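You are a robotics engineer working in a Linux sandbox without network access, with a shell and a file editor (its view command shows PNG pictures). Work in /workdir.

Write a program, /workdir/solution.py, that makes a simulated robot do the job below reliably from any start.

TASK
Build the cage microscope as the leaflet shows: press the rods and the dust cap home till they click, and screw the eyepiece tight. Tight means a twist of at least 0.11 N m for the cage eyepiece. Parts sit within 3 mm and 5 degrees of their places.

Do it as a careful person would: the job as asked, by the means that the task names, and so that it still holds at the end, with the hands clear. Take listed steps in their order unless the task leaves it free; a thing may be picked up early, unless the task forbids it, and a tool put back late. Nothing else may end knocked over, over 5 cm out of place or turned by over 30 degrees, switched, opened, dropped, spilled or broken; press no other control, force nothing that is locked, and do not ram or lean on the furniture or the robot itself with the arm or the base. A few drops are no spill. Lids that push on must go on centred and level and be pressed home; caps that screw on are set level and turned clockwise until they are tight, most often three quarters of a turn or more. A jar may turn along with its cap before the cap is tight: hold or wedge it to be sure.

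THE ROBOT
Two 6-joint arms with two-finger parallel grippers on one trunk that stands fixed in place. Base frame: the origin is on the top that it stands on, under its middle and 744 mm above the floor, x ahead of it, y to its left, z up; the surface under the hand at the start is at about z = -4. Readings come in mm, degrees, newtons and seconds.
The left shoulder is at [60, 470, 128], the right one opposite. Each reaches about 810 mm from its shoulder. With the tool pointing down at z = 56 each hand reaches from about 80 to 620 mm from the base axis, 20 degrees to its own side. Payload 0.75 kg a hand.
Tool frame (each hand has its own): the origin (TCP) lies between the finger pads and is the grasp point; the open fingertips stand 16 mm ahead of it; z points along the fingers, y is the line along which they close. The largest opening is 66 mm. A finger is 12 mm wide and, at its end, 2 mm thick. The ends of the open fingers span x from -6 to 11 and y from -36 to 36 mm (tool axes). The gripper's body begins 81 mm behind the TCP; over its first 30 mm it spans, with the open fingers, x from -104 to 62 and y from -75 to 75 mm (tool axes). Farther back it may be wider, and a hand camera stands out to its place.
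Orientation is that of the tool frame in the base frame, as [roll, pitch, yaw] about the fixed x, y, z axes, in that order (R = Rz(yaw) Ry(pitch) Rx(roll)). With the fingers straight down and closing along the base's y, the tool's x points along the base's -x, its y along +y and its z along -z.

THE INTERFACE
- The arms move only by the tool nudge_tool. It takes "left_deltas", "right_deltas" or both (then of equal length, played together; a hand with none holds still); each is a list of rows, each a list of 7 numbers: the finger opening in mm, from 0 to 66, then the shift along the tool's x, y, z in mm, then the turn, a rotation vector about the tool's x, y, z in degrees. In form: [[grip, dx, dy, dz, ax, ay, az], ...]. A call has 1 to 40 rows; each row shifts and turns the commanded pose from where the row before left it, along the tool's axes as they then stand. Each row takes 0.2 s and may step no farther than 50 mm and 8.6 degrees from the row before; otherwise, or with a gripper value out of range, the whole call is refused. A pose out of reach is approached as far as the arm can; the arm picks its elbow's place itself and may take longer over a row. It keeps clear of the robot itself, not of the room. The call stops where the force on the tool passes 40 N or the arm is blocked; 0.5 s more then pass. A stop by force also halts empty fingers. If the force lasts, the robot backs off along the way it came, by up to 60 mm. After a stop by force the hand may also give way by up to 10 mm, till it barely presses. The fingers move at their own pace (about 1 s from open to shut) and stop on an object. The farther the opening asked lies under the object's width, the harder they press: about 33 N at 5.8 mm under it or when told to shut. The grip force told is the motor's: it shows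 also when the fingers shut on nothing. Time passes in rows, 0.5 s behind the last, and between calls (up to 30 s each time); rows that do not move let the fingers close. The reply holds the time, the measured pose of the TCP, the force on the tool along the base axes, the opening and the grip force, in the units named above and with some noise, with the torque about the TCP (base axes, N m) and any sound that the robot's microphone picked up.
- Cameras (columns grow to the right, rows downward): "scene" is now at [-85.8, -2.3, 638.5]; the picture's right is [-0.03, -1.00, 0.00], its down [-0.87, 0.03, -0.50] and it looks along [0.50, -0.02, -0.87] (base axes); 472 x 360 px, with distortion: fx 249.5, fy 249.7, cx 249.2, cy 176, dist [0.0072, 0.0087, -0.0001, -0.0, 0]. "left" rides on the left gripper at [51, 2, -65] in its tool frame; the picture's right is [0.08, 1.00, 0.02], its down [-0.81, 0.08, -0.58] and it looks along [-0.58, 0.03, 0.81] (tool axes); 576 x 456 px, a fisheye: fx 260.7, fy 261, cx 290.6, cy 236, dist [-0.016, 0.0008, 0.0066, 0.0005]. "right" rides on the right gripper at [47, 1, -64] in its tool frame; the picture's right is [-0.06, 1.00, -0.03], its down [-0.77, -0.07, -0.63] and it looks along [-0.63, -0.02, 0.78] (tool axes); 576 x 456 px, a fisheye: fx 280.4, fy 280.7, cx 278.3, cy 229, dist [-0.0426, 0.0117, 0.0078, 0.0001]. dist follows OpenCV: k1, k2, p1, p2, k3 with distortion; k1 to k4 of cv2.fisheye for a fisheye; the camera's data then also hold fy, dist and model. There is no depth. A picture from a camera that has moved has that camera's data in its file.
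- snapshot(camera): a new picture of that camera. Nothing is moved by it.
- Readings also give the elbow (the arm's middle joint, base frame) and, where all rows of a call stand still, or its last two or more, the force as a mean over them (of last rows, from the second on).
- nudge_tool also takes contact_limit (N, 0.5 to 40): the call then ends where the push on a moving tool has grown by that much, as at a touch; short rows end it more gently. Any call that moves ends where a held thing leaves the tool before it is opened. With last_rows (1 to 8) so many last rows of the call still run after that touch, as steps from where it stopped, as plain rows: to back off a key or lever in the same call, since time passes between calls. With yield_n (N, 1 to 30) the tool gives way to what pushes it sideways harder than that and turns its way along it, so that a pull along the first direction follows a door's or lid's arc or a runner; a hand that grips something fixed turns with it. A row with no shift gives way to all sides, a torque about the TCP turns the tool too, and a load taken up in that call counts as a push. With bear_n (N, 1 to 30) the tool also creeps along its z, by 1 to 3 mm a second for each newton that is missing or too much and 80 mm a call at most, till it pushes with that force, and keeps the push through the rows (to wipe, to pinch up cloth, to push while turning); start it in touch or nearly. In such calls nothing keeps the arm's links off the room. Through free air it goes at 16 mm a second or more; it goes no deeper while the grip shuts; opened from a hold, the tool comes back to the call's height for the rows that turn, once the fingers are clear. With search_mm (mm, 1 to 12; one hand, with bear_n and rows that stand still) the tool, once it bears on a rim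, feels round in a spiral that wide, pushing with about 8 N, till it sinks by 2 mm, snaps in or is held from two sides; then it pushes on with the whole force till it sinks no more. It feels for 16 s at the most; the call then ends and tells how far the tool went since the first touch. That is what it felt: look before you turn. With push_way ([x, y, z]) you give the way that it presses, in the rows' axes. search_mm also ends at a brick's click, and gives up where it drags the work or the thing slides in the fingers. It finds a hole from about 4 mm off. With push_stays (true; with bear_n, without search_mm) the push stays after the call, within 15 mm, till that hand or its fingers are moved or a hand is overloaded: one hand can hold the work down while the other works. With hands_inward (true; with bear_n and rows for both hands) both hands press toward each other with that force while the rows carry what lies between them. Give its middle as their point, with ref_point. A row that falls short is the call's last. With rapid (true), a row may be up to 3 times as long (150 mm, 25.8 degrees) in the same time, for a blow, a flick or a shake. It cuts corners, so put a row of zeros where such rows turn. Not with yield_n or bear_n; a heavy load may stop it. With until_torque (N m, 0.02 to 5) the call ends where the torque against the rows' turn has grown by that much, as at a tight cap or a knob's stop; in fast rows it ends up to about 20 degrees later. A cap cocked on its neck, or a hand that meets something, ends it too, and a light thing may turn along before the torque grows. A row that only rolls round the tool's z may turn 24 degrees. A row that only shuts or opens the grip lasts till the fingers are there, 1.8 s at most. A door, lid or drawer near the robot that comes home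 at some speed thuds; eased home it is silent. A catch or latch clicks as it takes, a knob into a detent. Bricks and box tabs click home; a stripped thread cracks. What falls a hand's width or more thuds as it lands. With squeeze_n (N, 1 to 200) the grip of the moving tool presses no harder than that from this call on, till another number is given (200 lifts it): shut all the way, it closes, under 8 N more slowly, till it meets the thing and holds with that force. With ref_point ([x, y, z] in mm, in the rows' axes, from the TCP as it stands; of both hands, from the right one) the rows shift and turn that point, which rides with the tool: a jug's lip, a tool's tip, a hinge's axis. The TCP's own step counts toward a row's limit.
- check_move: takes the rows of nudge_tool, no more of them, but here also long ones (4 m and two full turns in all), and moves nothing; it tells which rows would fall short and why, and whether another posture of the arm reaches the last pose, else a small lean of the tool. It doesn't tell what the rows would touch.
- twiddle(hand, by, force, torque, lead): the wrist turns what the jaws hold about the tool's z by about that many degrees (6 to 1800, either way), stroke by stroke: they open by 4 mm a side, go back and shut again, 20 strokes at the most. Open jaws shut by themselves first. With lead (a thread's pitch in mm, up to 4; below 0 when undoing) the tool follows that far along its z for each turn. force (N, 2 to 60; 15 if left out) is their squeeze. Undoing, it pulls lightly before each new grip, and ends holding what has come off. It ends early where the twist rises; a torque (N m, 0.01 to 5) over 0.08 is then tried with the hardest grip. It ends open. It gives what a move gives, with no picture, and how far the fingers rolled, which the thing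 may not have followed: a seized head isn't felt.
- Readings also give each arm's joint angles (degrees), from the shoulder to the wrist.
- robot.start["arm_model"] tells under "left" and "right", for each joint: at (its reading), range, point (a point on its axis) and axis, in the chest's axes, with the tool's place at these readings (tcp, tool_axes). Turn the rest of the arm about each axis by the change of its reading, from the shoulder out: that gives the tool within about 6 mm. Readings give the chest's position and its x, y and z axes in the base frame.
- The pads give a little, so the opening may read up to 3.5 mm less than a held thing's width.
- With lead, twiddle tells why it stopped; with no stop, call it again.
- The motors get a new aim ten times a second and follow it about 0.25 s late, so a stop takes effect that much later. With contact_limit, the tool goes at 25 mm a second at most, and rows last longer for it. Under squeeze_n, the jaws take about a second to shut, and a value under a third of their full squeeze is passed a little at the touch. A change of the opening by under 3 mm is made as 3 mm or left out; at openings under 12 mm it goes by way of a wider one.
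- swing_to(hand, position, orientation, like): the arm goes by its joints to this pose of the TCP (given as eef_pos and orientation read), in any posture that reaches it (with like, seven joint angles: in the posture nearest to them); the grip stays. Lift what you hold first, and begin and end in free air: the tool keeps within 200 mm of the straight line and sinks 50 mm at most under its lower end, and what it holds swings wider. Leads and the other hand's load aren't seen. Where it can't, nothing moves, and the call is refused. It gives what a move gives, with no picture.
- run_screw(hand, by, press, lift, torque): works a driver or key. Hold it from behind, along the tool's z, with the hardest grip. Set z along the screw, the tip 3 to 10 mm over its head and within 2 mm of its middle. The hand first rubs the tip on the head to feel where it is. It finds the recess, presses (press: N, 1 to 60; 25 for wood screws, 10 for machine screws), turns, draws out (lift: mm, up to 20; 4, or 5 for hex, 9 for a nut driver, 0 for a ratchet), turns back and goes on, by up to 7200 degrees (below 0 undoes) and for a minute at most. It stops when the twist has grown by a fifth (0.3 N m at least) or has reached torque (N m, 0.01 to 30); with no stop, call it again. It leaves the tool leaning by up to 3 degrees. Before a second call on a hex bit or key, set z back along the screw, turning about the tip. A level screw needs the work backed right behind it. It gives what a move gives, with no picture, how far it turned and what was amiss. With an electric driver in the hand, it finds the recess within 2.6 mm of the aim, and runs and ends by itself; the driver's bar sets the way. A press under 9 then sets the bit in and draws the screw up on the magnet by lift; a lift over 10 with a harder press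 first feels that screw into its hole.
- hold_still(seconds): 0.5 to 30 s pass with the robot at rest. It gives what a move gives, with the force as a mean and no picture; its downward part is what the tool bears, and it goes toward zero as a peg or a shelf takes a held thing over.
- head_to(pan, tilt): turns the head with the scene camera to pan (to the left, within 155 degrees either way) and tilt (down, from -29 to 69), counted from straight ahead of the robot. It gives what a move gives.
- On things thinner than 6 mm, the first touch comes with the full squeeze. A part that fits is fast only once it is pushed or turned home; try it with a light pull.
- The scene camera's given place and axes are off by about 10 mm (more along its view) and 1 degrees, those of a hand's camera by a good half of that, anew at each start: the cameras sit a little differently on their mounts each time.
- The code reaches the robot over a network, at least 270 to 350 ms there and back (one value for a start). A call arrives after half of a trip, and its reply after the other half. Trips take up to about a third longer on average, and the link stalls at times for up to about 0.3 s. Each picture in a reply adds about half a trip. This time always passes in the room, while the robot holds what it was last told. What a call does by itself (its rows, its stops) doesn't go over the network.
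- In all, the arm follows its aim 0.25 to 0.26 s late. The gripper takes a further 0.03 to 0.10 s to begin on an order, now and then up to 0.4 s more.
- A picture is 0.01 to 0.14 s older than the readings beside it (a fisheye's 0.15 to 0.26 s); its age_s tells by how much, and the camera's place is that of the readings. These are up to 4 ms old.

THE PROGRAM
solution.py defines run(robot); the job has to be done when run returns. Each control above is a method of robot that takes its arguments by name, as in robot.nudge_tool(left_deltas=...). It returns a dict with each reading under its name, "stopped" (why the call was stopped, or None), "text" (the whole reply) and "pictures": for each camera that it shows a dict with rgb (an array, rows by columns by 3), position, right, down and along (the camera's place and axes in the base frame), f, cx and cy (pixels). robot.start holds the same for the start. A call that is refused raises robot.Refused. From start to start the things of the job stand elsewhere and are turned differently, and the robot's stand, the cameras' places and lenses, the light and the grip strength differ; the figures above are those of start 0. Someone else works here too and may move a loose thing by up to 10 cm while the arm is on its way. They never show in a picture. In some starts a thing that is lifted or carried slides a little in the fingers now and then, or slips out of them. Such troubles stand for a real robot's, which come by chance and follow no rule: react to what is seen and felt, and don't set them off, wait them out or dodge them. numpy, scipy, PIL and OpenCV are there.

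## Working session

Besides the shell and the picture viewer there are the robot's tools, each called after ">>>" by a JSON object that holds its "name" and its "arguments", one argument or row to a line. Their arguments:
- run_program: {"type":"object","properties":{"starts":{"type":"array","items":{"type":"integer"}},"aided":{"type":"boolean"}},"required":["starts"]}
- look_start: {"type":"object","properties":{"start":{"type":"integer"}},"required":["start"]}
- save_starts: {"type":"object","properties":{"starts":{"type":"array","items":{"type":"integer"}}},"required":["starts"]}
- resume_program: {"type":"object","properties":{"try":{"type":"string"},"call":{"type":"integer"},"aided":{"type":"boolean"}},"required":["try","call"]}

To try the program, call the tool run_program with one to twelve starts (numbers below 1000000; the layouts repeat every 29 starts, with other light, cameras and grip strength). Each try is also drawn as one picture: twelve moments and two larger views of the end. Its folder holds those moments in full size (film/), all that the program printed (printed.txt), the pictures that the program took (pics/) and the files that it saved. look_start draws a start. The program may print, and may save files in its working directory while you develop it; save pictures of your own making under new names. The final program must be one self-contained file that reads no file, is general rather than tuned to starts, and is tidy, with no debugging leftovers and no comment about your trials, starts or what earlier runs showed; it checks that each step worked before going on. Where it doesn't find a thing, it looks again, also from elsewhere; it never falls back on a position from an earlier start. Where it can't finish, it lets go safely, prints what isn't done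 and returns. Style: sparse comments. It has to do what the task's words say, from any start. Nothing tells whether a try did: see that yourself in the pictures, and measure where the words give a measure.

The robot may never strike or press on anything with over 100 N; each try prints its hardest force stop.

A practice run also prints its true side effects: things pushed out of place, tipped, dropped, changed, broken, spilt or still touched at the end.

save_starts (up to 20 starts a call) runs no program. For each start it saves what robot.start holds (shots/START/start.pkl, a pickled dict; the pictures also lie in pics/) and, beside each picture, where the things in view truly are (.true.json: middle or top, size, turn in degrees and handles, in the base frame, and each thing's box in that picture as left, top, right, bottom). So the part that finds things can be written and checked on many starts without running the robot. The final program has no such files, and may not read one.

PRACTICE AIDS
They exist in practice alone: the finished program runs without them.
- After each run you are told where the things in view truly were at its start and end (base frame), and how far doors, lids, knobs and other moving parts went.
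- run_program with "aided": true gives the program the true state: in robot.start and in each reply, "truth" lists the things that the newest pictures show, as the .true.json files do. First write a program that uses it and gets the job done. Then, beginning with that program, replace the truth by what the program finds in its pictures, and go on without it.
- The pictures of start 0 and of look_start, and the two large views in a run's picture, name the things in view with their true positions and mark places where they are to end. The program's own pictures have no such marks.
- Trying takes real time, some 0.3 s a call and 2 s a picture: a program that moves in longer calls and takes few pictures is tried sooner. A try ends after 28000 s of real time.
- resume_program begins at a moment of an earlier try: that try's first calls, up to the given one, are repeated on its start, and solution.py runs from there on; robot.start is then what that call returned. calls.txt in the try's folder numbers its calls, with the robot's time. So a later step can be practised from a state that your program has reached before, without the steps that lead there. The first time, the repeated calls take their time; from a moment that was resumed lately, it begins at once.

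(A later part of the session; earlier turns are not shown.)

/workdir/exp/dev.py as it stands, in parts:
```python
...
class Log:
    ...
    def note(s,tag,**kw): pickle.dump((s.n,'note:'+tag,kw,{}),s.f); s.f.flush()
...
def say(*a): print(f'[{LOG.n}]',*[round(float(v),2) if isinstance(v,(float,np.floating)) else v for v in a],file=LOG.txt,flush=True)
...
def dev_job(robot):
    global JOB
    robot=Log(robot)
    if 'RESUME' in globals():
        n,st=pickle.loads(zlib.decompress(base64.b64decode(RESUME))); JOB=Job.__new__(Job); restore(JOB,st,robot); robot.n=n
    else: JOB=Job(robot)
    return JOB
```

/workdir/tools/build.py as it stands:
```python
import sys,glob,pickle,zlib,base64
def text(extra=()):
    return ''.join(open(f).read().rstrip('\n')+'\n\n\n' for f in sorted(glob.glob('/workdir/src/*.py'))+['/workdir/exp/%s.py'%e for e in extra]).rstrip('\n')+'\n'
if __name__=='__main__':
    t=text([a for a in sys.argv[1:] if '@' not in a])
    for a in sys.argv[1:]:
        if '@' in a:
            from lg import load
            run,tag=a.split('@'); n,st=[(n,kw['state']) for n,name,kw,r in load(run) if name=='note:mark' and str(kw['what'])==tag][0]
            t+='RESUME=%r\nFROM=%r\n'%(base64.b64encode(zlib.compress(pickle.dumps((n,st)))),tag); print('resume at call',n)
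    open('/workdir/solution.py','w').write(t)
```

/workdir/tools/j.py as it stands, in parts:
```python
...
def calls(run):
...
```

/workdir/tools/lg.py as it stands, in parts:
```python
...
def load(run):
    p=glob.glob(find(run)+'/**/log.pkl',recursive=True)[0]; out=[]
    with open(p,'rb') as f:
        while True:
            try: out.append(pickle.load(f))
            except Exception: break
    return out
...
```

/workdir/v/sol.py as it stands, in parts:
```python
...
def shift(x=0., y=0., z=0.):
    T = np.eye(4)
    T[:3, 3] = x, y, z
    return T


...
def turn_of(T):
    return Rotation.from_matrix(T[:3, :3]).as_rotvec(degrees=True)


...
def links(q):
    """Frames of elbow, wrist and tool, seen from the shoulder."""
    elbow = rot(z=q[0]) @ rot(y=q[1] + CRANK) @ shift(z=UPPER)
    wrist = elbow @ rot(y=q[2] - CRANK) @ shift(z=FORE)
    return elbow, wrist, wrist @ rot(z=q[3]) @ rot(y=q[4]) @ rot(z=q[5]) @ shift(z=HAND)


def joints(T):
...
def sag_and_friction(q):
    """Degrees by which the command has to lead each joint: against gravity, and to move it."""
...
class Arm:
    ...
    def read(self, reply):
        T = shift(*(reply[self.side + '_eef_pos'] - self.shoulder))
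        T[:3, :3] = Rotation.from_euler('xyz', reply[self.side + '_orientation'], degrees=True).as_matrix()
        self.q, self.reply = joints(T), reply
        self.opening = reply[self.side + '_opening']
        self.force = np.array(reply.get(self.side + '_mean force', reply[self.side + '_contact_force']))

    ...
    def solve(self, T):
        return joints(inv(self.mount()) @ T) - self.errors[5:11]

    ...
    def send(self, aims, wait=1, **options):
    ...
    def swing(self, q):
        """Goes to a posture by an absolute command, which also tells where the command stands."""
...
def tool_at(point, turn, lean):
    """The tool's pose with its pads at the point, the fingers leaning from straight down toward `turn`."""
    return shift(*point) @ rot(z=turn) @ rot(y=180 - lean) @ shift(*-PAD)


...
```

```bash
cd /workdir && cat > tools/j2.py <<'EOF'
from j import *
run=sys.argv[1]; a,b=int(sys.argv[2]),int(sys.argv[3])
for c in calls(run):
    r,h=c['r'],c['h']; C=links(c['cmd'])[2]; 
    if a<=c['n']<=b: print(c['n'],r['time_s'],r[h+'_eef_pos'],r[h+'_orientation'],r[h+'_joint angles'],r[h+'_elbow'],C[:3,3]+[60,470 if h=='left' else -470,128],Rotation.from_matrix(C[:3,:3]).as_euler('xyz',degrees=True))
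EOF
python3 tools/j2.py 12 8 32;python3 tools/j2.py 12 58 82
```

```text
8 15.8 [297.7, -21.5, 126.8] [-179.9, 20.0, -140.0] [65.4, 19.3, 0.0, 85.6, -10.0, 57.4, 29.4] [125.1, -328.9, 392.0] [301.67 -21.74 132.66] [ 179.73   20.74 -140.54]
9 17.1 [297.9, -21.4, 125.5] [-179.9, 20.0, -139.9] [65.4, 19.4, 0.0, 85.6, -10.0, 57.3, 29.4] [125.0, -327.9, 391.1] [301.67 -21.73 131.33] [ 179.80   20.61 -140.52]
10 18.3 [298.0, -21.1, 124.8] [-179.9, 20.0, -139.9] [65.4, 19.5, 0.0, 85.7, -10.0, 57.1, 29.4] [125.0, -327.9, 391.1] [301.67 -21.72 130.00] [ 179.87   20.47 -140.49]
11 19.6 [298.3, -22.2, 122.1] [-179.9, 19.5, -140.1] [65.2, 19.8, 0.0, 85.7, -9.8, 57.3, 29.4] [126.1, -327.1, 390.1] [301.67 -21.72 128.67] [ 179.94   20.34 -140.47]
12 20.9 [298.8, -22.4, 121.7] [-180.0, 19.5, -140.2] [65.2, 19.8, 0.0, 85.8, -9.8, 57.1, 29.4] [126.1, -327.1, 390.1] [301.67 -21.72 127.34] [-179.99   20.20 -140.44]
13 22.1 [299.2, -22.4, 120.5] [-179.9, 19.5, -140.1] [65.2, 19.8, 0.0, 85.9, -9.9, 57.0, 29.4] [126.1, -327.1, 390.1] [301.67 -21.72 126.01] [-179.93   20.06 -140.42]
14 23.4 [298.9, -22.3, 119.8] [-179.9, 19.5, -140.1] [65.2, 19.8, 0.0, 86.0, -9.9, 56.9, 29.4] [126.1, -327.1, 390.1] [301.67 -21.73 124.68] [-179.86   19.93 -140.40]
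15 24.7 [298.0, -25.1, 114.3] [-179.2, 18.4, -140.1] [65.2, 20.4, 0.0, 86.0, -10.0, 57.6, 29.5] [126.8, -323.8, 388.1] [301.67 -21.74 123.34] [-179.79   19.79 -140.37]
16 25.9 [298.1, -25.1, 114.3] [-179.2, 18.4, -140.1] [65.2, 20.4, 0.0, 86.0, -10.0, 57.6, 29.5] [126.8, -323.8, 388.1] [301.66 -21.75 122.01] [-179.72   19.66 -140.35]
17 27.1 [298.0, -24.7, 112.8] [-179.2, 18.3, -140.0] [65.2, 20.6, 0.0, 86.0, -10.0, 57.5, 29.5] [128.1, -324.1, 387.9] [301.65 -21.77 120.68] [-179.65   19.52 -140.33]
18 28.3 [298.0, -24.5, 112.4] [-179.2, 18.3, -140.0] [65.2, 20.6, 0.0, 86.0, -10.0, 57.4, 29.5] [128.0, -322.9, 387.9] [301.64 -21.79 119.35] [-179.58   19.39 -140.30]
19 29.6 [298.4, -23.8, 111.0] [-179.3, 18.4, -140.0] [65.2, 20.8, 0.0, 86.0, -10.0, 57.2, 29.5] [128.0, -323.2, 387.0] [301.63 -21.81 118.02] [-179.52   19.25 -140.28]
20 30.8 [298.2, -24.6, 108.2] [-179.0, 17.9, -140.0] [65.2, 21.1, 0.0, 86.0, -10.0, 57.5, 29.5] [129.0, -322.1, 387.1] [301.62 -21.83 116.69] [-179.45   19.12 -140.26]
21 33.5 [298.3, -24.7, 108.3] [-178.9, 17.9, -139.9] [65.2, 21.1, 0.0, 86.0, -10.0, 57.5, 29.5] [129.0, -322.1, 387.1] [301.61 -21.86 115.36] [-179.38   18.98 -140.24]
22 36.1 [298.6, -24.1, 107.2] [-179.0, 18.1, -139.9] [65.2, 21.3, 0.0, 86.0, -10.1, 57.1, 29.5] [129.1, -321.2, 385.9] [301.59 -21.89 114.03] [-179.31   18.84 -140.22]
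23 38.7 [298.9, -25.2, 106.1] [-178.7, 17.8, -140.1] [65.2, 21.3, 0.0, 86.0, -10.3, 57.4, 29.9] [129.1, -321.2, 385.9] [301.58 -21.93 112.70] [-179.25   18.71 -140.19]
24 41.4 [299.0, -25.0, 105.2] [-178.7, 17.8, -140.2] [65.2, 21.4, 0.0, 86.0, -10.4, 57.4, 30.0] [129.0, -320.1, 385.1] [301.56 -21.97 111.37] [-179.18   18.57 -140.17]
25 44.0 [298.0, -25.7, 102.3] [-178.6, 17.1, -140.3] [65.2, 21.7, 0.0, 86.0, -10.1, 57.7, 29.9] [130.0, -319.1, 385.0] [301.54 -22.01 110.04] [-179.11   18.44 -140.15]
26 46.6 [297.6, -25.8, 100.4] [-178.5, 17.0, -140.2] [65.2, 21.9, 0.0, 86.0, -10.1, 57.7, 29.9] [130.0, -318.0, 384.2] [301.52 -22.05 108.71] [-179.04   18.30 -140.13]
27 49.3 [298.2, -24.6, 100.7] [-178.7, 17.3, -140.2] [65.2, 21.9, 0.0, 86.0, -10.1, 57.3, 29.9] [130.0, -318.0, 384.2] [301.50 -22.10 107.38] [-178.98   18.17 -140.11]
28 51.9 [298.2, -24.4, 100.4] [-178.8, 17.4, -140.2] [65.2, 21.9, 0.0, 86.2, -10.1, 57.1, 29.9] [130.0, -318.0, 384.2] [301.47 -22.15 106.05] [-178.91   18.03 -140.09]
29 54.6 [298.2, -24.2, 100.2] [-178.8, 17.4, -140.2] [65.2, 21.9, 0.0, 86.3, -10.1, 56.9, 29.9] [130.0, -318.0, 384.2] [301.45 -22.20 104.72] [-178.84   17.89 -140.07]
30 57.3 [298.0, -24.3, 99.5] [-178.9, 17.5, -140.1] [65.2, 21.9, 0.0, 86.4, -10.1, 56.7, 29.9] [130.0, -318.0, 384.2] [301.42 -22.26 103.39] [-178.78   17.76 -140.05]
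31 59.9 [297.0, -26.2, 94.9] [-178.5, 16.6, -140.1] [65.2, 22.3, 0.0, 86.5, -10.0, 57.2, 29.9] [130.9, -316.0, 383.1] [301.39 -22.32 102.06] [-178.71   17.62 -140.03]
32 62.6 [297.2, -25.7, 94.8] [-178.6, 16.8, -140.1] [65.2, 22.3, 0.0, 86.5, -10.0, 57.0, 29.9] [130.9, -316.0, 383.1] [301.37 -22.38 100.73] [-178.64   17.49 -140.01]
58 95.1 [285.2, -28.8, 84.3] [-177.6, 14.8, -138.7] [66.3, 22.7, 0.0, 87.7, -9.9, 57.5, 29.7] [129.0, -313.9, 382.0] [286.75 -24.89  90.25] [-177.85   15.85 -138.38]
59 96.3 [285.1, -29.4, 83.2] [-177.6, 14.7, -138.7] [66.3, 22.7, 0.0, 87.9, -9.9, 57.4, 29.7] [129.0, -313.9, 382.0] [286.64 -25.21  90.17] [-177.80   15.77 -138.38]
60 97.6 [285.1, -29.4, 83.2] [-177.6, 14.7, -138.7] [66.3, 22.7, 0.0, 87.9, -9.9, 57.4, 29.7] [129.0, -313.9, 382.0] [286.54 -25.53  90.10] [-177.76   15.68 -138.39]
61 98.8 [285.1, -29.4, 82.6] [-177.6, 14.8, -138.7] [66.3, 22.7, 0.0, 88.1, -9.9, 57.2, 29.7] [129.0, -313.9, 382.0] [286.43 -25.86  90.02] [-177.71   15.59 -138.39]
62 100.1 [284.8, -31.4, 82.2] [-177.3, 14.4, -138.6] [66.3, 22.7, 0.0, 88.1, -10.0, 57.7, 29.7] [129.0, -313.9, 382.0] [286.33 -26.18  89.95] [-177.66   15.51 -138.39]
63 101.3 [284.8, -31.4, 82.2] [-177.3, 14.4, -138.6] [66.3, 22.7, 0.0, 88.1, -10.0, 57.7, 29.7] [129.0, -313.9, 382.0] [286.22 -26.51  89.87] [-177.61   15.42 -138.40]
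64 102.6 [284.8, -31.4, 82.2] [-177.2, 14.4, -138.6] [66.3, 22.7, 0.0, 88.1, -10.1, 57.7, 29.7] [129.0, -313.9, 382.0] [286.11 -26.83  89.80] [-177.56   15.33 -138.40]
65 103.8 [284.8, -31.4, 82.2] [-177.2, 14.4, -138.6] [66.3, 22.7, 0.0, 88.1, -10.1, 57.7, 29.7] [129.0, -313.9, 382.0] [286.01 -27.15  89.73] [-177.51   15.24 -138.41]
66 105.0 [284.8, -31.4, 82.2] [-177.2, 14.4, -138.6] [66.3, 22.7, 0.0, 88.1, -10.1, 57.7, 29.7] [129.0, -313.9, 382.0] [285.90 -27.48  89.65] [-177.47   15.16 -138.41]
67 106.2 [284.6, -33.1, 81.9] [-176.9, 14.0, -138.6] [66.3, 22.7, 0.0, 88.1, -10.2, 58.2, 29.8] [129.0, -313.9, 382.0] [285.80 -27.80  89.58] [-177.42   15.07 -138.41]
68 107.5 [284.6, -33.2, 81.9] [-176.9, 14.0, -138.6] [66.3, 22.7, 0.0, 88.1, -10.2, 58.2, 29.8] [129.0, -313.9, 382.0] [285.69 -28.13  89.51] [-177.37   14.98 -138.42]
69 108.8 [284.7, -33.2, 81.9] [-176.9, 14.0, -138.6] [66.3, 22.7, 0.0, 88.1, -10.2, 58.2, 29.8] [129.0, -313.9, 382.0] [285.58 -28.45  89.44] [-177.32   14.90 -138.42]
70 110.0 [284.7, -33.2, 82.0] [-176.9, 14.0, -138.7] [66.3, 22.7, 0.0, 88.1, -10.2, 58.2, 29.9] [129.0, -313.9, 382.0] [285.48 -28.77  89.37] [-177.27   14.81 -138.43]
71 111.2 [283.5, -33.2, 81.6] [-177.2, 13.7, -138.9] [66.3, 22.7, 0.0, 88.1, -9.8, 58.4, 29.9] [129.0, -313.9, 382.0] [285.20 -28.67  89.32] [-177.36   14.77 -138.48]
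72 112.5 [283.5, -33.2, 81.6] [-177.2, 13.7, -138.9] [66.3, 22.7, 0.0, 88.1, -9.8, 58.4, 29.9] [129.0, -313.9, 382.0] [284.93 -28.57  89.27] [-177.45   14.73 -138.54]
73 113.7 [283.4, -33.4, 81.5] [-177.1, 13.7, -138.9] [66.3, 22.7, 0.0, 88.1, -9.8, 58.4, 29.9] [129.0, -313.9, 382.0] [284.65 -28.47  89.23] [-177.54   14.69 -138.59]
74 115.0 [283.4, -33.4, 81.5] [-177.1, 13.7, -138.9] [66.3, 22.7, 0.0, 88.1, -9.8, 58.4, 29.9] [129.0, -313.9, 382.0] [284.38 -28.37  89.18] [-177.63   14.65 -138.65]
75 116.2 [283.4, -33.4, 81.5] [-177.1, 13.7, -138.9] [66.3, 22.7, 0.0, 88.1, -9.8, 58.4, 29.9] [129.0, -313.9, 382.0] [284.10 -28.27  89.13] [-177.71   14.61 -138.71]
76 117.5 [283.4, -33.4, 81.5] [-177.1, 13.7, -138.9] [66.3, 22.7, 0.0, 88.1, -9.8, 58.4, 29.9] [129.0, -313.9, 382.0] [283.83 -28.17  89.08] [-177.80   14.57 -138.76]
77 118.7 [282.0, -34.0, 81.2] [-177.4, 13.3, -139.2] [66.3, 22.7, 0.0, 88.1, -9.4, 58.7, 29.9] [129.0, -313.9, 382.0] [283.55 -28.06  89.04] [-177.89   14.53 -138.82]
78 119.9 [281.8, -34.3, 81.2] [-177.3, 13.2, -139.2] [66.3, 22.7, 0.0, 88.1, -9.4, 58.8, 29.9] [129.0, -313.9, 382.0] [283.27 -27.96  88.99] [-177.98   14.49 -138.87]
79 121.1 [281.7, -34.5, 80.9] [-177.3, 13.1, -139.2] [66.3, 22.7, 0.0, 88.1, -9.4, 58.9, 29.9] [129.0, -313.9, 382.0] [283.00 -27.86  88.95] [-178.07   14.45 -138.93]
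80 122.4 [281.7, -34.5, 80.9] [-177.3, 13.1, -139.2] [66.3, 22.7, 0.0, 88.1, -9.4, 58.9, 29.9] [129.0, -313.9, 382.0] [282.72 -27.76  88.90] [-178.15   14.41 -138.98]
81 123.7 [281.7, -34.5, 80.9] [-177.3, 13.1, -139.2] [66.3, 22.7, 0.0, 88.1, -9.4, 58.9, 29.9] [129.0, -313.9, 382.0] [282.45 -27.65  88.86] [-178.24   14.37 -139.04]
82 124.9 [280.0, -34.0, 80.6] [-177.8, 12.8, -139.5] [66.3, 22.7, 0.0, 88.1, -8.8, 58.9, 29.9] [129.0, -313.9, 382.0] [282.17 -27.55  88.81] [-178.33   14.33 -139.09]
```

```bash
cd /workdir && cat > tools/j3.py <<'EOF'
from j import *
C=[c for c in calls(12) if c['n']>=5]
def ortho(M):
    u,_,v=np.linalg.svd(M); return u@v
def mk(rq,pq):
    def f(T,last):
        U=T.copy(); U[:3,:3]=rq(T[:3,:3],last[:3,:3]); U[:3,3]=pq(T[:3,3]+[60,-470,128],last[:3,3]+[60,-470,128])-[60,-470,128]; return U
    return f
RQ={'none':lambda R,L:R}
for s in (.5,1): RQ['euler%g'%s]=lambda R,L,s=s:Rotation.from_euler('xyz',np.round(Rotation.from_matrix(R).as_euler('xyz',degrees=True)/s)*s,degrees=True).as_matrix()
for s in (.01,.005): RQ['quat%g'%s]=lambda R,L,s=s:Rotation.from_quat(np.round(Rotation.from_matrix(R).as_quat()/s)*s).as_matrix()
RQ['mat']=lambda R,L:ortho(R.round(2))
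RQ['rv']=lambda R,L:Rotation.from_rotvec(Rotation.from_matrix(R).as_rotvec().round(2)).as_matrix()
for s in (.3,.4,.45,.5,.57,.7): RQ['dead%g'%s]=lambda R,L,s=s:R if norm(Rotation.from_matrix(R@L.T).as_rotvec(degrees=True))>s else L
PQ={'none':lambda p,l:p,'mm':lambda p,l:p.round(),'dead.5':lambda p,l:p if norm(p-l)>.5 else l,'dead1':lambda p,l:p if norm(p-l)>1 else l}
for rn,rq in RQ.items():
  for pn,pq in PQ.items():
    f=mk(rq,pq); last=links(C[0]['cmd0'])[2]; E=[]
    for c in C:
        last=f(links(c['cmd'])[2],last); E.append(joints(last)-c['q']-sag_and_friction(c['q'])[0])
    E=np.array(E); print(rn,pn,E.std(0),E[4:28,1].std().round(2))
EOF
python3 tools/j3.py
```

```text
none none [ 0.19  0.13  0.25  0.14  0.25  0.24] 0.18
none mm [ 0.21  0.15  0.27  0.14  0.26  0.23] 0.19
none dead.5 [ 0.19  0.13  0.25  0.14  0.25  0.24] 0.18
none dead1 [ 0.18  0.13  0.25  0.14  0.25  0.25] 0.18
euler0.5 none [ 0.21  0.15  0.28  0.21  0.38  0.31] 0.19
euler0.5 mm [ 0.23  0.18  0.31  0.21  0.40  0.29] 0.2
euler0.5 dead.5 [ 0.21  0.15  0.28  0.21  0.38  0.31] 0.19
euler0.5 dead1 [ 0.20  0.16  0.29  0.21  0.39  0.31] 0.19
euler1 none [ 0.20  0.21  0.47  0.47  0.46  0.59] 0.22
euler1 mm [ 0.22  0.21  0.47  0.47  0.47  0.59] 0.22
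euler1 dead.5 [ 0.20  0.21  0.47  0.47  0.46  0.59] 0.22
euler1 dead1 [ 0.20  0.21  0.47  0.47  0.46  0.60] 0.22
quat0.01 none [ 0.24  0.18  0.34  0.53  0.42  0.71] 0.25
quat0.01 mm [ 0.25  0.18  0.34  0.53  0.42  0.70] 0.25
quat0.01 dead.5 [ 0.24  0.18  0.35  0.53  0.42  0.71] 0.25
quat0.01 dead1 [ 0.23  0.19  0.36  0.53  0.43  0.72] 0.25
quat0.005 none [ 0.19  0.18  0.37  0.24  0.35  0.34] 0.18
quat0.005 mm [ 0.21  0.19  0.39  0.23  0.37  0.33] 0.19
quat0.005 dead.5 [ 0.19  0.18  0.37  0.24  0.35  0.34] 0.18
quat0.005 dead1 [ 0.18  0.18  0.37  0.24  0.35  0.35] 0.18
mat none [ 0.19  0.13  0.24  0.26  0.33  0.32] 0.19
mat mm [ 0.21  0.15  0.26  0.26  0.34  0.31] 0.2
mat dead.5 [ 0.19  0.13  0.24  0.26  0.33  0.32] 0.19
mat dead1 [ 0.19  0.13  0.25  0.26  0.33  0.33] 0.19
rv none [ 0.20  0.14  0.30  0.24  0.29  0.31] 0.2
rv mm [ 0.22  0.16  0.31  0.24  0.31  0.30] 0.21
rv dead.5 [ 0.20  0.14  0.30  0.24  0.30  0.31] 0.2
rv dead1 [ 0.19  0.14  0.31  0.24  0.30  0.32] 0.2
dead0.3 none [ 0.20  0.14  0.30  0.15  0.26  0.23] 0.19
dead0.3 mm [ 0.22  0.15  0.32  0.15  0.28  0.21] 0.2
dead0.3 dead.5 [ 0.20  0.14  0.30  0.15  0.26  0.23] 0.19
dead0.3 dead1 [ 0.19  0.14  0.30  0.15  0.26  0.24] 0.19
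dead0.4 none [ 0.21  0.15  0.31  0.19  0.29  0.23] 0.2
dead0.4 mm [ 0.22  0.16  0.33  0.19  0.31  0.22] 0.2
dead0.4 dead.5 [ 0.21  0.15  0.31  0.19  0.29  0.23] 0.2
dead0.4 dead1 [ 0.20  0.15  0.31  0.19  0.29  0.24] 0.2
dead0.45 none [ 0.21  0.14  0.32  0.19  0.26  0.23] 0.19
dead0.45 mm [ 0.23  0.15  0.33  0.19  0.28  0.22] 0.2
dead0.45 dead.5 [ 0.21  0.14  0.32  0.19  0.26  0.23] 0.19
dead0.45 dead1 [ 0.20  0.14  0.32  0.19  0.26  0.24] 0.19
dead0.5 none [ 0.20  0.16  0.34  0.15  0.32  0.22] 0.21
dead0.5 mm [ 0.22  0.17  0.35  0.15  0.33  0.21] 0.22
dead0.5 dead.5 [ 0.20  0.16  0.34  0.15  0.32  0.22] 0.21
dead0.5 dead1 [ 0.19  0.16  0.34  0.15  0.32  0.23] 0.21
dead0.57 none [ 0.20  0.16  0.34  0.13  0.33  0.22] 0.21
dead0.57 mm [ 0.22  0.17  0.35  0.13  0.34  0.21] 0.22
dead0.57 dead.5 [ 0.20  0.16  0.34  0.13  0.33  0.22] 0.21
dead0.57 dead1 [ 0.19  0.16  0.34  0.13  0.32  0.23] 0.21
dead0.7 none [ 0.22  0.17  0.37  0.21  0.37  0.23] 0.22
dead0.7 mm [ 0.24  0.18  0.37  0.21  0.38  0.21] 0.23
dead0.7 dead.5 [ 0.22  0.17  0.37  0.21  0.37  0.23] 0.22
dead0.7 dead1 [ 0.21  0.17  0.37  0.21  0.37  0.23] 0.22
```

```bash
cd /workdir && cat > exp/e9.py <<'EOF'
def run(robot):
    job=dev_job(robot); L,A=job.arms
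    for arm in job.arms: arm.swing(arm.solve(tool_at([330, 470 * arm.sign, 260], 0, 0)))
    A.swing(A.solve(tool_at([300,-120,230],40,20)))
    def trial(tag,fn,n=8):
        LOG.note('trial',what=tag); say(tag); Q=[]
        for i in range(n):
            fn(i); Q.append(A.q)
        say('\n',(np.array(Q)-Q[0]).T)
    a0=A.aim.copy(); D=np.array([2,2,2,2,2,2.])
    trial('repeat',lambda i:A.send([a0-D*(1+i/5),a0-D*.5,a0-D*.2,a0],1),6)
    trial('detour q4 .08',lambda i:A.send([(a:=a0+[0,0,0,0,.08*i,0])-D,a-D*.5,a],1),24)
    trial('detour shoulder .08',lambda i:A.send([(a:=a0+[0,.08*i,0,0,0,0])-D,a-D*.5,a],1),24)
    trial('q4 .08 + roll',lambda i:A.send([A.aim+[0,0,0,0,.04,-3],A.aim+[0,0,0,0,.08,0]],1),20)
    trial('q4 .08',lambda i:A.send([A.aim+[0,0,0,0,.08,0]],1),20)
    trial('q5 .08',lambda i:A.send([A.aim+[0,0,0,0,0,.08]],1),20)
    trial('z -.3',lambda i:A.send([joints(shift(z=-.3)@links(A.aim)[2])],1),30)
EOF
python3 tools/build.py dev e9
```

```text
(no output)
```

>>> {"name": "run_program", "arguments": {
  "starts": [0],
  "aided": true
}}

```text
start 0: the program ran to its end; ended at 215 s after 147 calls; force stops 0; side effects: none; picture: runs/014_start0/film.png
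truly, at the start (base frame, mm): cage base middle [292.0, -13.0, 9.0], turned 78.0 degrees; lamp puck middle [513.0, -328.0, 12.0], turned 165.0 degrees; cage plate middle [130.0, -213.0, 3.0], turned 85.0 degrees; target cell middle [173.0, -55.0, 6.0], turned 25.0 degrees; short spacer tube middle [480.0, 37.0, 7.0], turned -81.0 degrees; cage plate middle [209.0, -318.0, 3.0], turned 131.0 degrees; objective cell middle [404.0, 14.0, 6.0], turned -140.0 degrees; long spacer tube middle [324.0, -186.0, 13.0], turned -116.0 degrees; head plate middle [206.0, -151.0, 5.0], turned 122.0 degrees; cage rod middle [205.0, 215.0, 67.0], turned -163.0 degrees; cage rod middle [239.0, 184.0, 67.0], turned 69.0 degrees; cage rod middle [274.0, 153.0, 67.0], turned 59.0 degrees; cage rod middle [309.0, 122.0, 67.0], turned 88.0 degrees; cage eyepiece middle [534.0, 163.0, 12.0], turned -51.0 degrees; dust cap middle [428.0, -236.0, 4.0], turned 103.0 degrees; rod stand middle [257.0, 168.0, 11.0], turned -132.0 degrees
truly, at the end (base frame, mm): cage base middle [292.0, -13.0, 9.0], turned 78.0 degrees; lamp puck middle [513.0, -328.0, 12.0], turned 165.0 degrees; cage plate middle [130.0, -213.0, 3.0], turned 85.0 degrees; target cell middle [173.0, -55.0, 6.0], turned 25.0 degrees; short spacer tube middle [480.0, 37.0, 7.0], turned -81.0 degrees; cage plate middle [209.0, -318.0, 3.0], turned 131.0 degrees; objective cell middle [404.0, 14.0, 6.0], turned -140.0 degrees; long spacer tube middle [324.0, -186.0, 13.0], turned -116.0 degrees; head plate middle [206.0, -151.0, 5.0], turned 122.0 degrees; cage rod middle [205.0, 215.0, 67.0], turned -163.0 degrees; cage rod middle [239.0, 184.0, 67.0], turned 69.0 degrees; cage rod middle [274.0, 153.0, 67.0], turned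 59.0 degrees; cage rod middle [309.0, 122.0, 67.0], turned 88.0 degrees; cage eyepiece middle [534.0, 163.0, 12.0], turned -51.0 degrees; dust cap middle [428.0, -236.0, 4.0], turned 103.0 degrees; expander lens middle [334.0, 463.0, 42.0], turned -82.0 degrees
```

```bash
cd /workdir && cat runs/014_start0/dev.txt
```

```text
[3] repeat
[9] 
 [[ 0.   -0.4  -0.31 -0.32 -0.12 -0.25]
 [ 0.   -0.45 -0.36 -0.4  -0.07 -0.06]
 [ 0.    0.23  0.47  0.34 -0.3   0.1 ]
 [ 0.    0.11  0.1  -0.07 -0.2   0.08]
 [ 0.   -0.34 -0.25 -0.65 -0.41 -0.39]
 [ 0.   -0.53 -0.4  -0.19  0.09 -0.26]]
[9] detour q4 .08
[33] 
 [[ 0.    0.11  0.15 -0.01  0.09  0.08  0.02  0.1   0.13  0.02 -0.    0.1  -0.06 -0.01  0.22  0.12  0.04 -0.05 -0.09  0.08 -0.12 -0.1   0.2   0.12]
 [ 0.   -0.06 -0.04 -0.06 -0.04 -0.13 -0.29 -0.1   0.04 -0.07  0.12 -0.03 -0.2  -0.03  0.06 -0.4  -0.4  -0.01 -0.16 -0.45  0.02 -0.21 -0.27 -0.33]
 [ 0.    0.27 -0.29 -0.01 -0.11  0.09  0.36  0.02 -0.37 -0.49 -0.28 -0.19 -0.02 -0.15 -0.16  0.37  0.45 -0.12  0.01  0.15 -0.29 -0.31 -0.01 -0.09]
 [ 0.    0.37  0.23  0.02  0.09  0.09  0.08  0.26 -0.01  0.2   0.2   0.1   0.19  0.01  0.07  0.36  0.26  0.19  0.34  0.19  0.46  0.3  -0.04  0.16]
 [ 0.    0.3   0.57  0.49  0.76  0.54  0.64  0.84  1.19  1.35  1.05  1.24  1.33  1.45  1.67  1.39  1.46  1.76  1.63  1.84  2.14  2.22  2.2   2.28]
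 [ 0.    0.01  0.11  0.07  0.04 -0.05 -0.09 -0.   -0.01 -0.11  0.01 -0.15 -0.33 -0.22  0.17 -0.01 -0.14 -0.13 -0.12  0.07 -0.39 -0.35 -0.03 -0.09]]
[33] detour shoulder .08
[57] 
 [[ 0.    0.19  0.15 -0.23  0.07 -0.03  0.03 -0.03  0.07 -0.23 -0.05  0.15 -0.09  0.16  0.03  0.23  0.04  0.18 -0.19 -0.26 -0.31  0.01 -0.1   0.04]
 [ 0.    0.09  0.29  0.53  0.38  0.82  0.9   1.06  0.93  0.97  1.36  1.18  1.45  1.16  1.3   1.74  1.19  1.47  1.51  1.65  1.74  1.94  1.95  1.89]
 [ 0.   -0.1  -0.18 -0.45 -0.12 -0.56 -0.51 -0.42 -0.42 -0.48 -0.78 -0.43 -0.67 -0.18 -0.12 -0.52  0.34  0.02 -0.12 -0.51 -0.57 -0.41 -0.2  -0.12]
 [ 0.    0.03 -0.16  0.18 -0.04 -0.1  -0.36  0.1  -0.1   0.07  0.08 -0.17 -0.05 -0.3   0.06  0.06 -0.02 -0.23  0.07  0.07  0.26 -0.16 -0.    0.08]
 [ 0.    0.21  0.16  0.38  0.07  0.41  0.16  0.28  0.16  0.33  0.46  0.26  0.4   0.38  0.06  0.23 -0.05  0.06  0.26  0.52  0.53  0.31  0.05  0.1 ]
 [ 0.    0.35  0.39 -0.08  0.38  0.32  0.37  0.29  0.34  0.01 -0.1   0.28  0.11  0.45  0.14  0.33  0.31  0.41 -0.05 -0.05 -0.25  0.23  0.    0.11]]
[57] q4 .08 + roll
[77] 
 [[ 0.    0.01  0.01  0.02  0.02  0.01  0.04  0.03  0.02  0.02  0.04  0.03  0.    0.    0.05  0.06  0.03  0.02  0.06  0.02]
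 [ 0.   -0.01  0.08  0.18  0.22  0.17  0.2   0.22  0.22  0.22  0.26  0.22  0.43  0.41  0.41  0.45  0.42  0.48  0.51  0.41]
 [ 0.    0.07 -0.04  0.05  0.04  0.07  0.03  0.05  0.05  0.08  0.07  0.13  0.04  0.08  0.06  0.02  0.08 -0.02 -0.05  0.09]
 [ 0.    0.17 -0.1   0.1  -0.01  0.13 -0.04  0.06  0.01 -0.03  0.03  0.07  0.05  0.23  0.17  0.2   0.09  0.2   0.13  0.18]
 [ 0.    0.1   0.21  0.37  0.07  0.25  0.42  0.46  0.78  0.66  0.72  0.9   1.2   1.13  1.39  1.37  1.05  1.27  1.51  1.56]
 [ 0.   -0.04  0.23  0.    0.33  0.08  0.17 -0.06  0.13  0.15  0.05  0.13  0.02 -0.32  0.11  0.02 -0.25 -0.11  0.04 -0.01]]
[77] q4 .08
[97] 
 [[ 0.    0.   -0.01 -0.01 -0.01 -0.01 -0.01 -0.   -0.    0.01  0.01  0.01  0.01  0.01 -0.03 -0.03 -0.03 -0.03  0.03  0.03]
 [ 0.    0.    0.03  0.03  0.06  0.06  0.06  0.    0.    0.01  0.01  0.03  0.03  0.03  0.    0.    0.    0.    0.02  0.02]
 [ 0.    0.   -0.02 -0.02 -0.07 -0.07 -0.07 -0.   -0.   -0.01 -0.01 -0.05 -0.05 -0.04 -0.01 -0.01 -0.01 -0.01 -0.05 -0.05]
 [ 0.    0.    0.01  0.01  0.02  0.02  0.02 -0.01 -0.01 -0.05 -0.05 -0.04 -0.04 -0.04 -0.02 -0.02 -0.02 -0.02 -0.13 -0.13]
 [ 0.    0.    0.3   0.3   0.43  0.43  0.43  0.64  0.64  0.65  0.65  0.99  0.99  0.97  1.29  1.29  1.29  1.29  1.66  1.66]
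 [ 0.    0.   -0.02 -0.02  0.07  0.07  0.07  0.09  0.09  0.2   0.2   0.2   0.2   0.2   0.14  0.14  0.14  0.14  0.22  0.22]]
[97] q5 .08
[117] 
 [[ 0.    0.    0.    0.    0.   -0.03 -0.03 -0.02 -0.02 -0.02 -0.02 -0.02 -0.02 -0.02 -0.02 -0.02 -0.02 -0.02  0.02  0.02]
 [ 0.    0.    0.    0.    0.   -0.03 -0.03 -0.02 -0.02 -0.02 -0.02 -0.02 -0.02  0.08  0.01  0.02  0.02  0.02  0.11  0.11]
 [ 0.    0.    0.    0.    0.    0.03  0.03  0.02  0.02  0.02  0.02  0.02  0.02 -0.07  0.02  0.    0.    0.   -0.11 -0.11]
 [ 0.    0.    0.    0.    0.    0.18  0.18  0.15  0.15  0.15  0.15  0.15  0.15  0.15  0.11  0.08  0.08  0.08  0.08  0.08]
 [ 0.    0.    0.    0.    0.   -0.05 -0.05 -0.04 -0.04 -0.04 -0.04 -0.04 -0.04 -0.04 -0.15 -0.13 -0.13 -0.13  0.34  0.34]
 [ 0.    0.    0.    0.    0.    0.4   0.4   0.52  0.52  0.52  0.52  0.52  0.52  0.9   0.92  1.03  1.03  1.03  1.63  1.63]]
[117] z -.3
[147] 
 [[ 0.    0.    0.    0.03  0.03  0.03 -0.02  0.02  0.02  0.02  0.02  0.07  0.07  0.07  0.07  0.04  0.04  0.05  0.05  0.05  0.05  0.05  0.01  0.01  0.06  0.07  0.07  0.07  0.07  0.07]
 [ 0.    0.    0.   -0.04 -0.04 -0.04  0.01  0.01  0.01 -0.03 -0.03 -0.01 -0.01 -0.01 -0.01 -0.03 -0.03  0.04  0.06  0.06  0.06  0.02  0.03  0.03  0.04  0.04  0.04  0.03  0.03  0.04]
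 [ 0.    0.    0.    0.07  0.07  0.07 -0.02 -0.01 -0.01  0.05  0.05  0.03  0.03  0.03  0.03  0.11  0.13  0.1   0.08  0.08  0.08  0.51  0.72  0.72  0.73  0.72  0.72  0.85  0.85  0.97]
 [ 0.    0.    0.   -0.04 -0.04 -0.04  0.   -0.01 -0.01  0.01  0.01 -0.04 -0.04 -0.04 -0.04  0.03  0.03  0.02  0.02  0.02  0.02  0.07  0.07  0.07 -0.03 -0.06 -0.06 -0.01 -0.01 -0.01]
 [ 0.    0.    0.   -0.12 -0.12 -0.12 -0.21 -0.2  -0.2  -0.45 -0.45 -0.53 -0.53 -0.53 -0.53 -0.74 -0.76 -0.78 -0.8  -0.8  -0.8  -1.09 -1.32 -1.32 -1.29 -1.28 -1.28 -1.52 -1.52 -1.65]
 [ 0.    0.    0.    0.04  0.04  0.04  0.08  0.12  0.12  0.12  0.12  0.19  0.19  0.19  0.19  0.15  0.15  0.16  0.16  0.16  0.16  0.09  0.08  0.08  0.16  0.27  0.27  0.27  0.27  0.29]]
```

```bash
cd /workdir && cat > tools/j4.py <<'EOF'
from j import *
run=sys.argv[1]; a,b=int(sys.argv[2]),int(sys.argv[3])
for c in calls(run):
    r,h=c['r'],c['h']; C=links(c['cmd'])[2]; s,f=sag_and_friction(c['q']); A=links(c['q']+s+f)[2]
    if a<=c['n']<=b: print(c['n'],c['rows'],r['time_s'],(A-C)[:3,3],turn_of(A@inv(C)),c['cmd']-c['q']-s-f,r[h+'_joint angles'])
EOF
python3 tools/j4.py 14 4 45; python3 - <<'EOF'
import sys; sys.path[:0]=['/workdir/tools']
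from lg import *
for n,name,kw,r in load(14):
    if n in(5,6) and name=='nudge_tool': print(np.array(kw['right_deltas']).round(2)); print(r['text'][:1200])
EOF
```

```text
5 6 10.1 [-0.85 -1.06 -0.57] [ 0.03  0.16 -0.01] [ 0.05  0.22 -0.35 -0.16  0.07  0.03] [58.2, -0.9, 0.0, 90.6, -6.6, 70.4, 19.5]
6 6 12.1 [-1.85 -1.46 -2.89] [-0.31  0.40 -0.05] [-0.04  0.13 -0.58 -0.15 -0.03 -0.09] [58.2, -0.9, 0.0, 90.9, -6.5, 70.4, 19.5]
7 6 14.2 [-0.45 -0.36 -1.16] [ 0.16  0.00 -0.21] [-0.03  0.17 -0.45  0.02  0.38 -0.31] [58.2, -0.9, 0.0, 90.7, -6.8, 70.1, 19.7]
8 7 16.4 [-0.27  1.83  0.26] [ 0.22 -0.07 -0.31] [-0.22 -0.15  0.18  0.15  0.14 -0.59] [58.4, -0.5, 0.0, 90.1, -6.9, 70.4, 19.9]
9 7 18.6 [-0.96  0.64 -2.56] [-0.10  0.31 -0.11] [-0.10 -0.17 -0.22 -0.13  0.11 -0.24] [58.3, -0.6, 0.0, 90.5, -6.6, 70.4, 19.7]
10 4 20.3 [ 0.65  0.64 -0.44] [ 0.14 -0.27 -0.18] [-0.08 -0.02 -0.14  0.27  0.39 -0.33] [58.3, -0.7, 0.0, 90.4, -7.0, 70.1, 19.7]
11 4 22.0 [-1.93  0.26 -2.18] [-0.03  0.27 -0.10] [-0.20  0.04 -0.41 -0.09  0.16 -0.34] [58.4, -0.7, 0.0, 90.6, -6.7, 70.4, 19.8]
12 4 23.6 [-1.11  1.18  1.14] [ 0.23 -0.00 -0.19] [-0.23  0.02  0.15  0.04 -0.03 -0.45] [58.4, -0.7, 0.0, 90.1, -6.7, 70.7, 19.8]
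13 4 25.2 [ 0.23 -0.18 -0.28] [ 0.01 -0.15 -0.29] [-0.07  0.04 -0.13  0.26  0.14 -0.40] [58.2, -0.8, 0.0, 90.5, -6.9, 70.4, 19.7]
14 4 26.9 [-0.74  0.14  0.01] [-0.05 -0.04 -0.18] [-0.18  0.02 -0.03  0.19 -0.06 -0.38] [58.4, -0.8, 0.0, 90.3, -6.9, 70.9, 19.8]
15 4 28.5 [-0.61  0.27 -0.30] [ 0.08 -0.16 -0.07] [-0.17  0.11 -0.23  0.19  0.24 -0.29] [58.4, -0.8, 0.0, 90.5, -6.9, 70.7, 19.6]
16 4 30.2 [-0.87 -1.10 -0.93] [-0.05 -0.10 -0.10] [-0.11  0.27 -0.50  0.20  0.22 -0.25] [58.3, -1.0, 0.0, 90.8, -6.9, 70.7, 19.6]
17 4 32.0 [-1.26  0.42 -0.32] [ 0.10  0.05 -0.12] [-0.18  0.08 -0.16  0.02  0.10 -0.33] [58.4, -0.8, 0.0, 90.4, -6.8, 70.9, 19.7]
18 4 33.6 [-0.34  0.64  0.98] [-0.05 -0.17 -0.12] [-0.21 -0.05  0.23  0.28 -0.17 -0.33] [58.4, -0.7, 0.0, 90.0, -6.9, 71.3, 19.7]
19 4 35.3 [-0.31  0.47  2.37] [ 0.16 -0.09 -0.13] [-0.11  0.05  0.35  0.07 -0.24 -0.22] [58.3, -0.8, 0.0, 89.9, -6.8, 71.4, 19.6]
20 4 36.9 [ 0.32  1.21  0.07] [ 0.16 -0.06 -0.23] [-0.08 -0.14  0.14  0.08  0.13 -0.34] [58.3, -0.6, 0.0, 90.1, -6.8, 71.1, 19.7]
21 4 38.5 [-0.55  0.63  0.45] [ 0.02 -0.14  0.01] [-0.18  0.01  0.05  0.17  0.02 -0.18] [58.4, -0.7, 0.0, 90.1, -6.9, 71.4, 19.6]
22 4 40.1 [-0.31 -0.64  0.62] [ 0.02 -0.11  0.02] [-0.03  0.18 -0.12  0.08  0.01 -0.00] [58.2, -1.0, 0.0, 90.4, -6.8, 71.4, 19.4]
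23 4 41.7 [ 0.22 -0.21  0.22] [-0.12 -0.19 -0.04] [-0.08  0.01  0.01  0.26 -0.04 -0.12] [58.3, -0.8, 0.0, 90.3, -6.9, 71.4, 19.4]
24 4 43.4 [-1.46  0.61 -0.60] [-0.17  0.06 -0.19] [-0.31 -0.08  0.01  0.21 -0.17 -0.51] [58.5, -0.6, 0.0, 90.2, -6.9, 71.7, 19.9]
25 4 45.1 [-2.42 -0.56 -0.33] [ 0.17  0.12 -0.08] [-0.20  0.38 -0.51 -0.09  0.19 -0.32] [58.4, -1.1, 0.0, 90.8, -6.6, 71.5, 19.7]
26 4 46.8 [-1.79 -1.22 -0.74] [ 0.03  0.04 -0.04] [-0.13  0.38 -0.59  0.02  0.20 -0.20] [58.3, -1.1, 0.0, 90.8, -6.7, 71.6, 19.5]
27 4 48.5 [-0.07 -0.10 -0.23] [-0.04  0.01 -0.16] [-0.04 -0.01 -0.02  0.08 -0.02 -0.21] [58.2, -0.8, 0.0, 90.4, -6.7, 71.8, 19.5]
28 4 50.1 [-0.24 -0.06  0.26] [ 0.24  0.01 -0.19] [ 0.01  0.14 -0.16 -0.07  0.19 -0.21] [58.2, -0.9, 0.0, 90.5, -6.7, 71.7, 19.6]
29 4 51.8 [-1.60 -0.85  1.42] [ 0.23 -0.09 -0.21] [-0.16  0.43 -0.29  0.08  0.06 -0.40] [58.3, -1.1, 0.0, 90.5, -6.8, 72.0, 19.8]
30 4 53.4 [-0.29  0.19  0.43] [ 0.05  0.18 -0.00] [ 0.04 -0.04  0.15 -0.19 -0.16  0.05] [58.2, -0.7, 0.0, 90.1, -6.6, 72.2, 19.4]
31 4 55.0 [-0.15 -0.39  2.21] [ 0.17 -0.08 -0.03] [ 0.02  0.19  0.16 -0.02 -0.16  0.01] [58.2, -0.9, 0.0, 90.1, -6.8, 72.2, 19.4]
32 4 56.7 [-1.41 -0.37  0.98] [-0.05 -0.23 -0.02] [-0.28  0.25 -0.13  0.32 -0.07 -0.31] [58.4, -1.0, 0.0, 90.4, -7.0, 72.2, 19.7]
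33 4 58.4 [-1.39 -0.24  1.87] [ 0.17 -0.15 -0.04] [-0.20  0.30 -0.05  0.12 -0.06 -0.25] [58.4, -1.0, 0.0, 90.3, -6.8, 72.3, 19.6]
34 5 60.3 [-1.15 -0.57  0.93] [ 0.15 -0.13  0.15] [-0.10  0.34 -0.27  0.02  0.13  0.04] [58.3, -1.0, 0.0, 90.5, -6.8, 70.3, 19.4]
35 4 61.9 [-2.55 -0.02  1.22] [ 0.16  0.04 -0.01] [-0.29  0.32 -0.17 -0.01 -0.08 -0.31] [58.5, -0.9, 0.0, 90.4, -6.8, 70.6, 19.8]
36 4 63.6 [-1.43  0.04  1.02] [ 0.08 -0.12 -0.08] [-0.25  0.21 -0.09  0.18 -0.02 -0.35] [58.4, -0.8, 0.0, 90.3, -6.9, 70.5, 19.7]
37 4 65.3 [ 0.18 -0.59  1.12] [ 0.03  0.12 -0.05] [ 0.13  0.05  0.17 -0.16 -0.25  0.12] [58.1, -0.5, 0.0, 90.1, -6.6, 70.7, 19.3]
38 4 67.0 [-1.30 -0.13  1.21] [ 0.23 -0.07 -0.15] [-0.17  0.28 -0.15  0.06  0.06 -0.34] [58.3, -0.7, 0.0, 90.5, -6.8, 70.4, 19.7]
39 4 68.6 [ 0.00  0.23  1.02] [-0.04 -0.00 -0.22] [-0.07 -0.08  0.29  0.12 -0.28 -0.28] [58.3, -0.3, 0.0, 90.1, -6.8, 70.6, 19.6]
40 4 70.2 [ 0.72  0.60  1.13] [ 0.02 -0.32 -0.19] [-0.13 -0.07  0.24  0.38 -0.02 -0.33] [58.3, -0.1, 0.0, 90.0, -7.0, 70.5, 19.7]
41 4 72.0 [-0.47  0.66 -0.39] [-0.03  0.20 -0.18] [-0.07 -0.15  0.15 -0.07 -0.15 -0.25] [58.2, 0.0, 0.0, 90.1, -6.6, 70.6, 19.6]
42 4 73.6 [-0.55  0.72  1.41] [ 0.17 -0.13 -0.12] [-0.17  0.06  0.15  0.13 -0.03 -0.31] [58.4, -0.1, 0.0, 90.1, -6.8, 70.5, 19.7]
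43 4 75.2 [ 0.57 -0.61  1.80] [ 0.10 -0.02 -0.12] [ 0.13  0.09  0.21 -0.05 -0.21  0.03] [58.1, -0.1, 0.0, 90.1, -6.7, 70.6, 19.4]
44 4 76.8 [ 0.07  1.15  1.31] [-0.03  0.03  0.15] [-0.05 -0.21  0.51 -0.06 -0.33  0.14] [58.3, 0.3, 0.0, 89.7, -6.7, 70.8, 19.4]
45 4 78.5 [-1.00  0.71  1.29] [ 0.03 -0.15  0.01] [-0.25  0.05  0.16  0.19 -0.13 -0.24] [58.5, 0.1, 0.0, 90.1, -6.9, 70.6, 19.7]
[[ 66.   -14.33 -10.57 -14.72   0.47  -3.79  -0.23]
 [ 66.   -14.43 -11.2  -14.72   0.64  -3.78  -0.24]
 [ 66.    17.95  13.28  15.78  -0.73   4.41   0.28]
 [ 66.     7.51   5.38   6.97  -0.24   1.89   0.11]
 [ 66.     4.97   3.49   4.68  -0.14   1.26   0.08]
 [ 66.     0.     0.     0.     0.     0.     0.  ]]
time_s: 10.1
left_eef_pos: [335.9, 468.6, 267.8]
left_orientation: [179.9, -0.1, -180.0]
left_contact_force: [4.6, 0.4, 2.5]
left_wrist_torque: [0.05, -0.02, 0.06]
left_opening: 66.0
left_gripper_force: 0.1
left_joint angles: [0.3, -15.3, 0.0, 98.7, -0.1, 96.7, 0.2]
left_elbow: [37.9, 470.0, 432.9]
right_eef_pos: [301.4, -122.2, 244.2]
right_orientation: [179.7, 21.0, -140.2]
right_contact_force: [1.6, 1.1, 2.2]
right_wrist_torque: [0.01, -0.04, -0.02]
right_opening: 66.0
right_gripper_force: 0.1
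right_joint angles: [58.2, -0.9, 0.0, 90.6, -6.6, 70.4, 19.5]
right_elbow: [89.0, -423.1, 429.1]
right joints allow a turn about the tool's z of: [150.0, -190.0]
chest position: [0.0, 0.0, 127.9]
chest axes: [[1.0, 0.0, 0.0], [0.0, 1.0, 0.0], [0.0, 0.0, 1.0]]
head pan, tilt: [-1.8, 60.0]
[[ 66.   -16.64 -12.38 -17.28   0.56  -4.42  -0.27]
 [ 66.   -16.77 -13.23 -17.28   0.79  -4.4   -0.29]
 [ 66.    23.29  17.3   19.98  -0.98   5.66   0.36]
 [ 66.     7.51   5.38   6.97  -0.24   1.89   0.11]
 [ 66.     4.97   3.49   4.68  -0.14   1.26   0.08]
 [ 66.     0.     0.     0.     0.     0.     0.  ]]
time_s: 12.1
left_eef_pos: [335.9, 468.6, 267.8]
left_orientation: [179.9, -0.1, -180.0]
left_contact_force: [3.8, -0.9, 2.3]
left_wrist_torque: [0.05, -0.02, 0.06]
left_opening: 66.0
left_gripper_force: 0.0
left_joint angles: [0.3, -15.3, 0.0, 98.7, -0.1, 96.7, 0.2]
left_elbow: [37.9, 470.0, 432.9]
right_eef_pos: [300.4, -122.6, 241.9]
right_orientation: [179.8, 20.6, -140.2]
right_contact_force: [-0.4, -1.2, -0.2]
right_wrist_torque: [0.01, -0.1, 0.07]
right_opening: 66.0
right_gripper_force: 0.0
right_joint angles: [58.2, -0.9, 0.0, 90.9, -6.5, 70.4, 19.5]
right_elbow: [89.0, -423.1, 429.1]
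right joints allow a turn about the tool's z of: [150.0, -190.0]
chest position: [0.0, 0.0, 127.9]
chest axes: [[1.0, 0.0, 0.0], [0.0, 1.0, 0.0], [0.0, 0.0, 1.0]]
head pan, tilt: [-1.8, 60.0]
```

```bash
cd /workdir && cat > exp/e9.py <<'EOF'
def run(robot):
    job=dev_job(robot); L,A=job.arms; robot=job.robot
    for arm in job.arms: arm.swing(arm.solve(tool_at([330, 470 * arm.sign, 260], 0, 0)))
    A.read(robot.swing_to(hand='right',position=[300,-20,200],orientation=[180,0,180]))
    def rows(*r,**k): A.read(robot.nudge_tool(right_deltas=[[66.,*[float(v) for v in x],*[0.]*(6-len(x))] for x in r],**k))
    def trial(tag,fn,n=8):
        LOG.note('trial',what=tag); Q=[]
        for i in range(n):
            fn(i); Q.append(np.r_[A.q,A.reply['right_eef_pos']])
        say(tag,'\n',(np.array(Q)-Q[0]).T)
    trial('peck int',lambda i:rows(*[(0,0,-5)]*4,*[(0,0,2)]*10,()),8)
    trial('peck varied',lambda i:rows(*[(0,0,-5-.37*i)]*4,(0,0,1.48*i),*[(0,0,2)]*10,()),8)
    trial('diag',lambda i:rows((-20,-20,-20),*[(2,2,2)]*10,()),8)
    trial('diag fast',lambda i:rows((-20,-20,-20),*[(10,10,10)]*2,()),8)
    trial('diag x.25',lambda i:rows((-20+.25,-20,-20),*[(2,2,2)]*10,()),12)
    trial('rot',lambda i:rows((0,0,0,0,-5,0),(0,0,0,0,5,0),(-20,-20,-20),*[(2,2,2)]*10,()),8)
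    trial('rot .1',lambda i:rows((0,0,0,0,.1,0),(-20,-20,-20),*[(2,2,2)]*10,()),12)
EOF
python3 tools/build.py dev e9
```

```text
(no output)
```

>>> {"name": "run_program", "arguments": {
  "starts": [0],
  "aided": true
}}

```text
start 0: the program ran to its end; ended at 218 s after 67 calls; force stops 0; side effects: none; picture: runs/015_start0/film.png
truly, at the start (base frame, mm): cage base middle [292.0, -13.0, 9.0], turned 78.0 degrees; lamp puck middle [513.0, -328.0, 12.0], turned 165.0 degrees; cage plate middle [130.0, -213.0, 3.0], turned 85.0 degrees; target cell middle [173.0, -55.0, 6.0], turned 25.0 degrees; short spacer tube middle [480.0, 37.0, 7.0], turned -81.0 degrees; cage plate middle [209.0, -318.0, 3.0], turned 131.0 degrees; objective cell middle [404.0, 14.0, 6.0], turned -140.0 degrees; long spacer tube middle [324.0, -186.0, 13.0], turned -116.0 degrees; head plate middle [206.0, -151.0, 5.0], turned 122.0 degrees; cage rod middle [205.0, 215.0, 67.0], turned -163.0 degrees; cage rod middle [239.0, 184.0, 67.0], turned 69.0 degrees; cage rod middle [274.0, 153.0, 67.0], turned 59.0 degrees; cage rod middle [309.0, 122.0, 67.0], turned 88.0 degrees; cage eyepiece middle [534.0, 163.0, 12.0], turned -51.0 degrees; dust cap middle [428.0, -236.0, 4.0], turned 103.0 degrees; rod stand middle [257.0, 168.0, 11.0], turned -132.0 degrees
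truly, at the end (base frame, mm): cage base middle [292.0, -13.0, 9.0], turned 78.0 degrees; lamp puck middle [513.0, -328.0, 12.0], turned 165.0 degrees; cage plate middle [130.0, -213.0, 3.0], turned 85.0 degrees; target cell middle [173.0, -55.0, 6.0], turned 25.0 degrees; short spacer tube middle [480.0, 37.0, 7.0], turned -81.0 degrees; cage plate middle [209.0, -318.0, 3.0], turned 131.0 degrees; objective cell middle [404.0, 14.0, 6.0], turned -140.0 degrees; long spacer tube middle [324.0, -186.0, 13.0], turned -116.0 degrees; head plate middle [206.0, -151.0, 5.0], turned 122.0 degrees; cage rod middle [205.0, 215.0, 67.0], turned -163.0 degrees; cage rod middle [239.0, 184.0, 67.0], turned 69.0 degrees; cage rod middle [274.0, 153.0, 67.0], turned 59.0 degrees; cage rod middle [309.0, 122.0, 67.0], turned 88.0 degrees; cage eyepiece middle [534.0, 163.0, 12.0], turned -51.0 degrees; dust cap middle [428.0, -236.0, 4.0], turned 103.0 degrees; expander lens middle [334.0, 463.0, 42.0], turned -82.0 degrees
```

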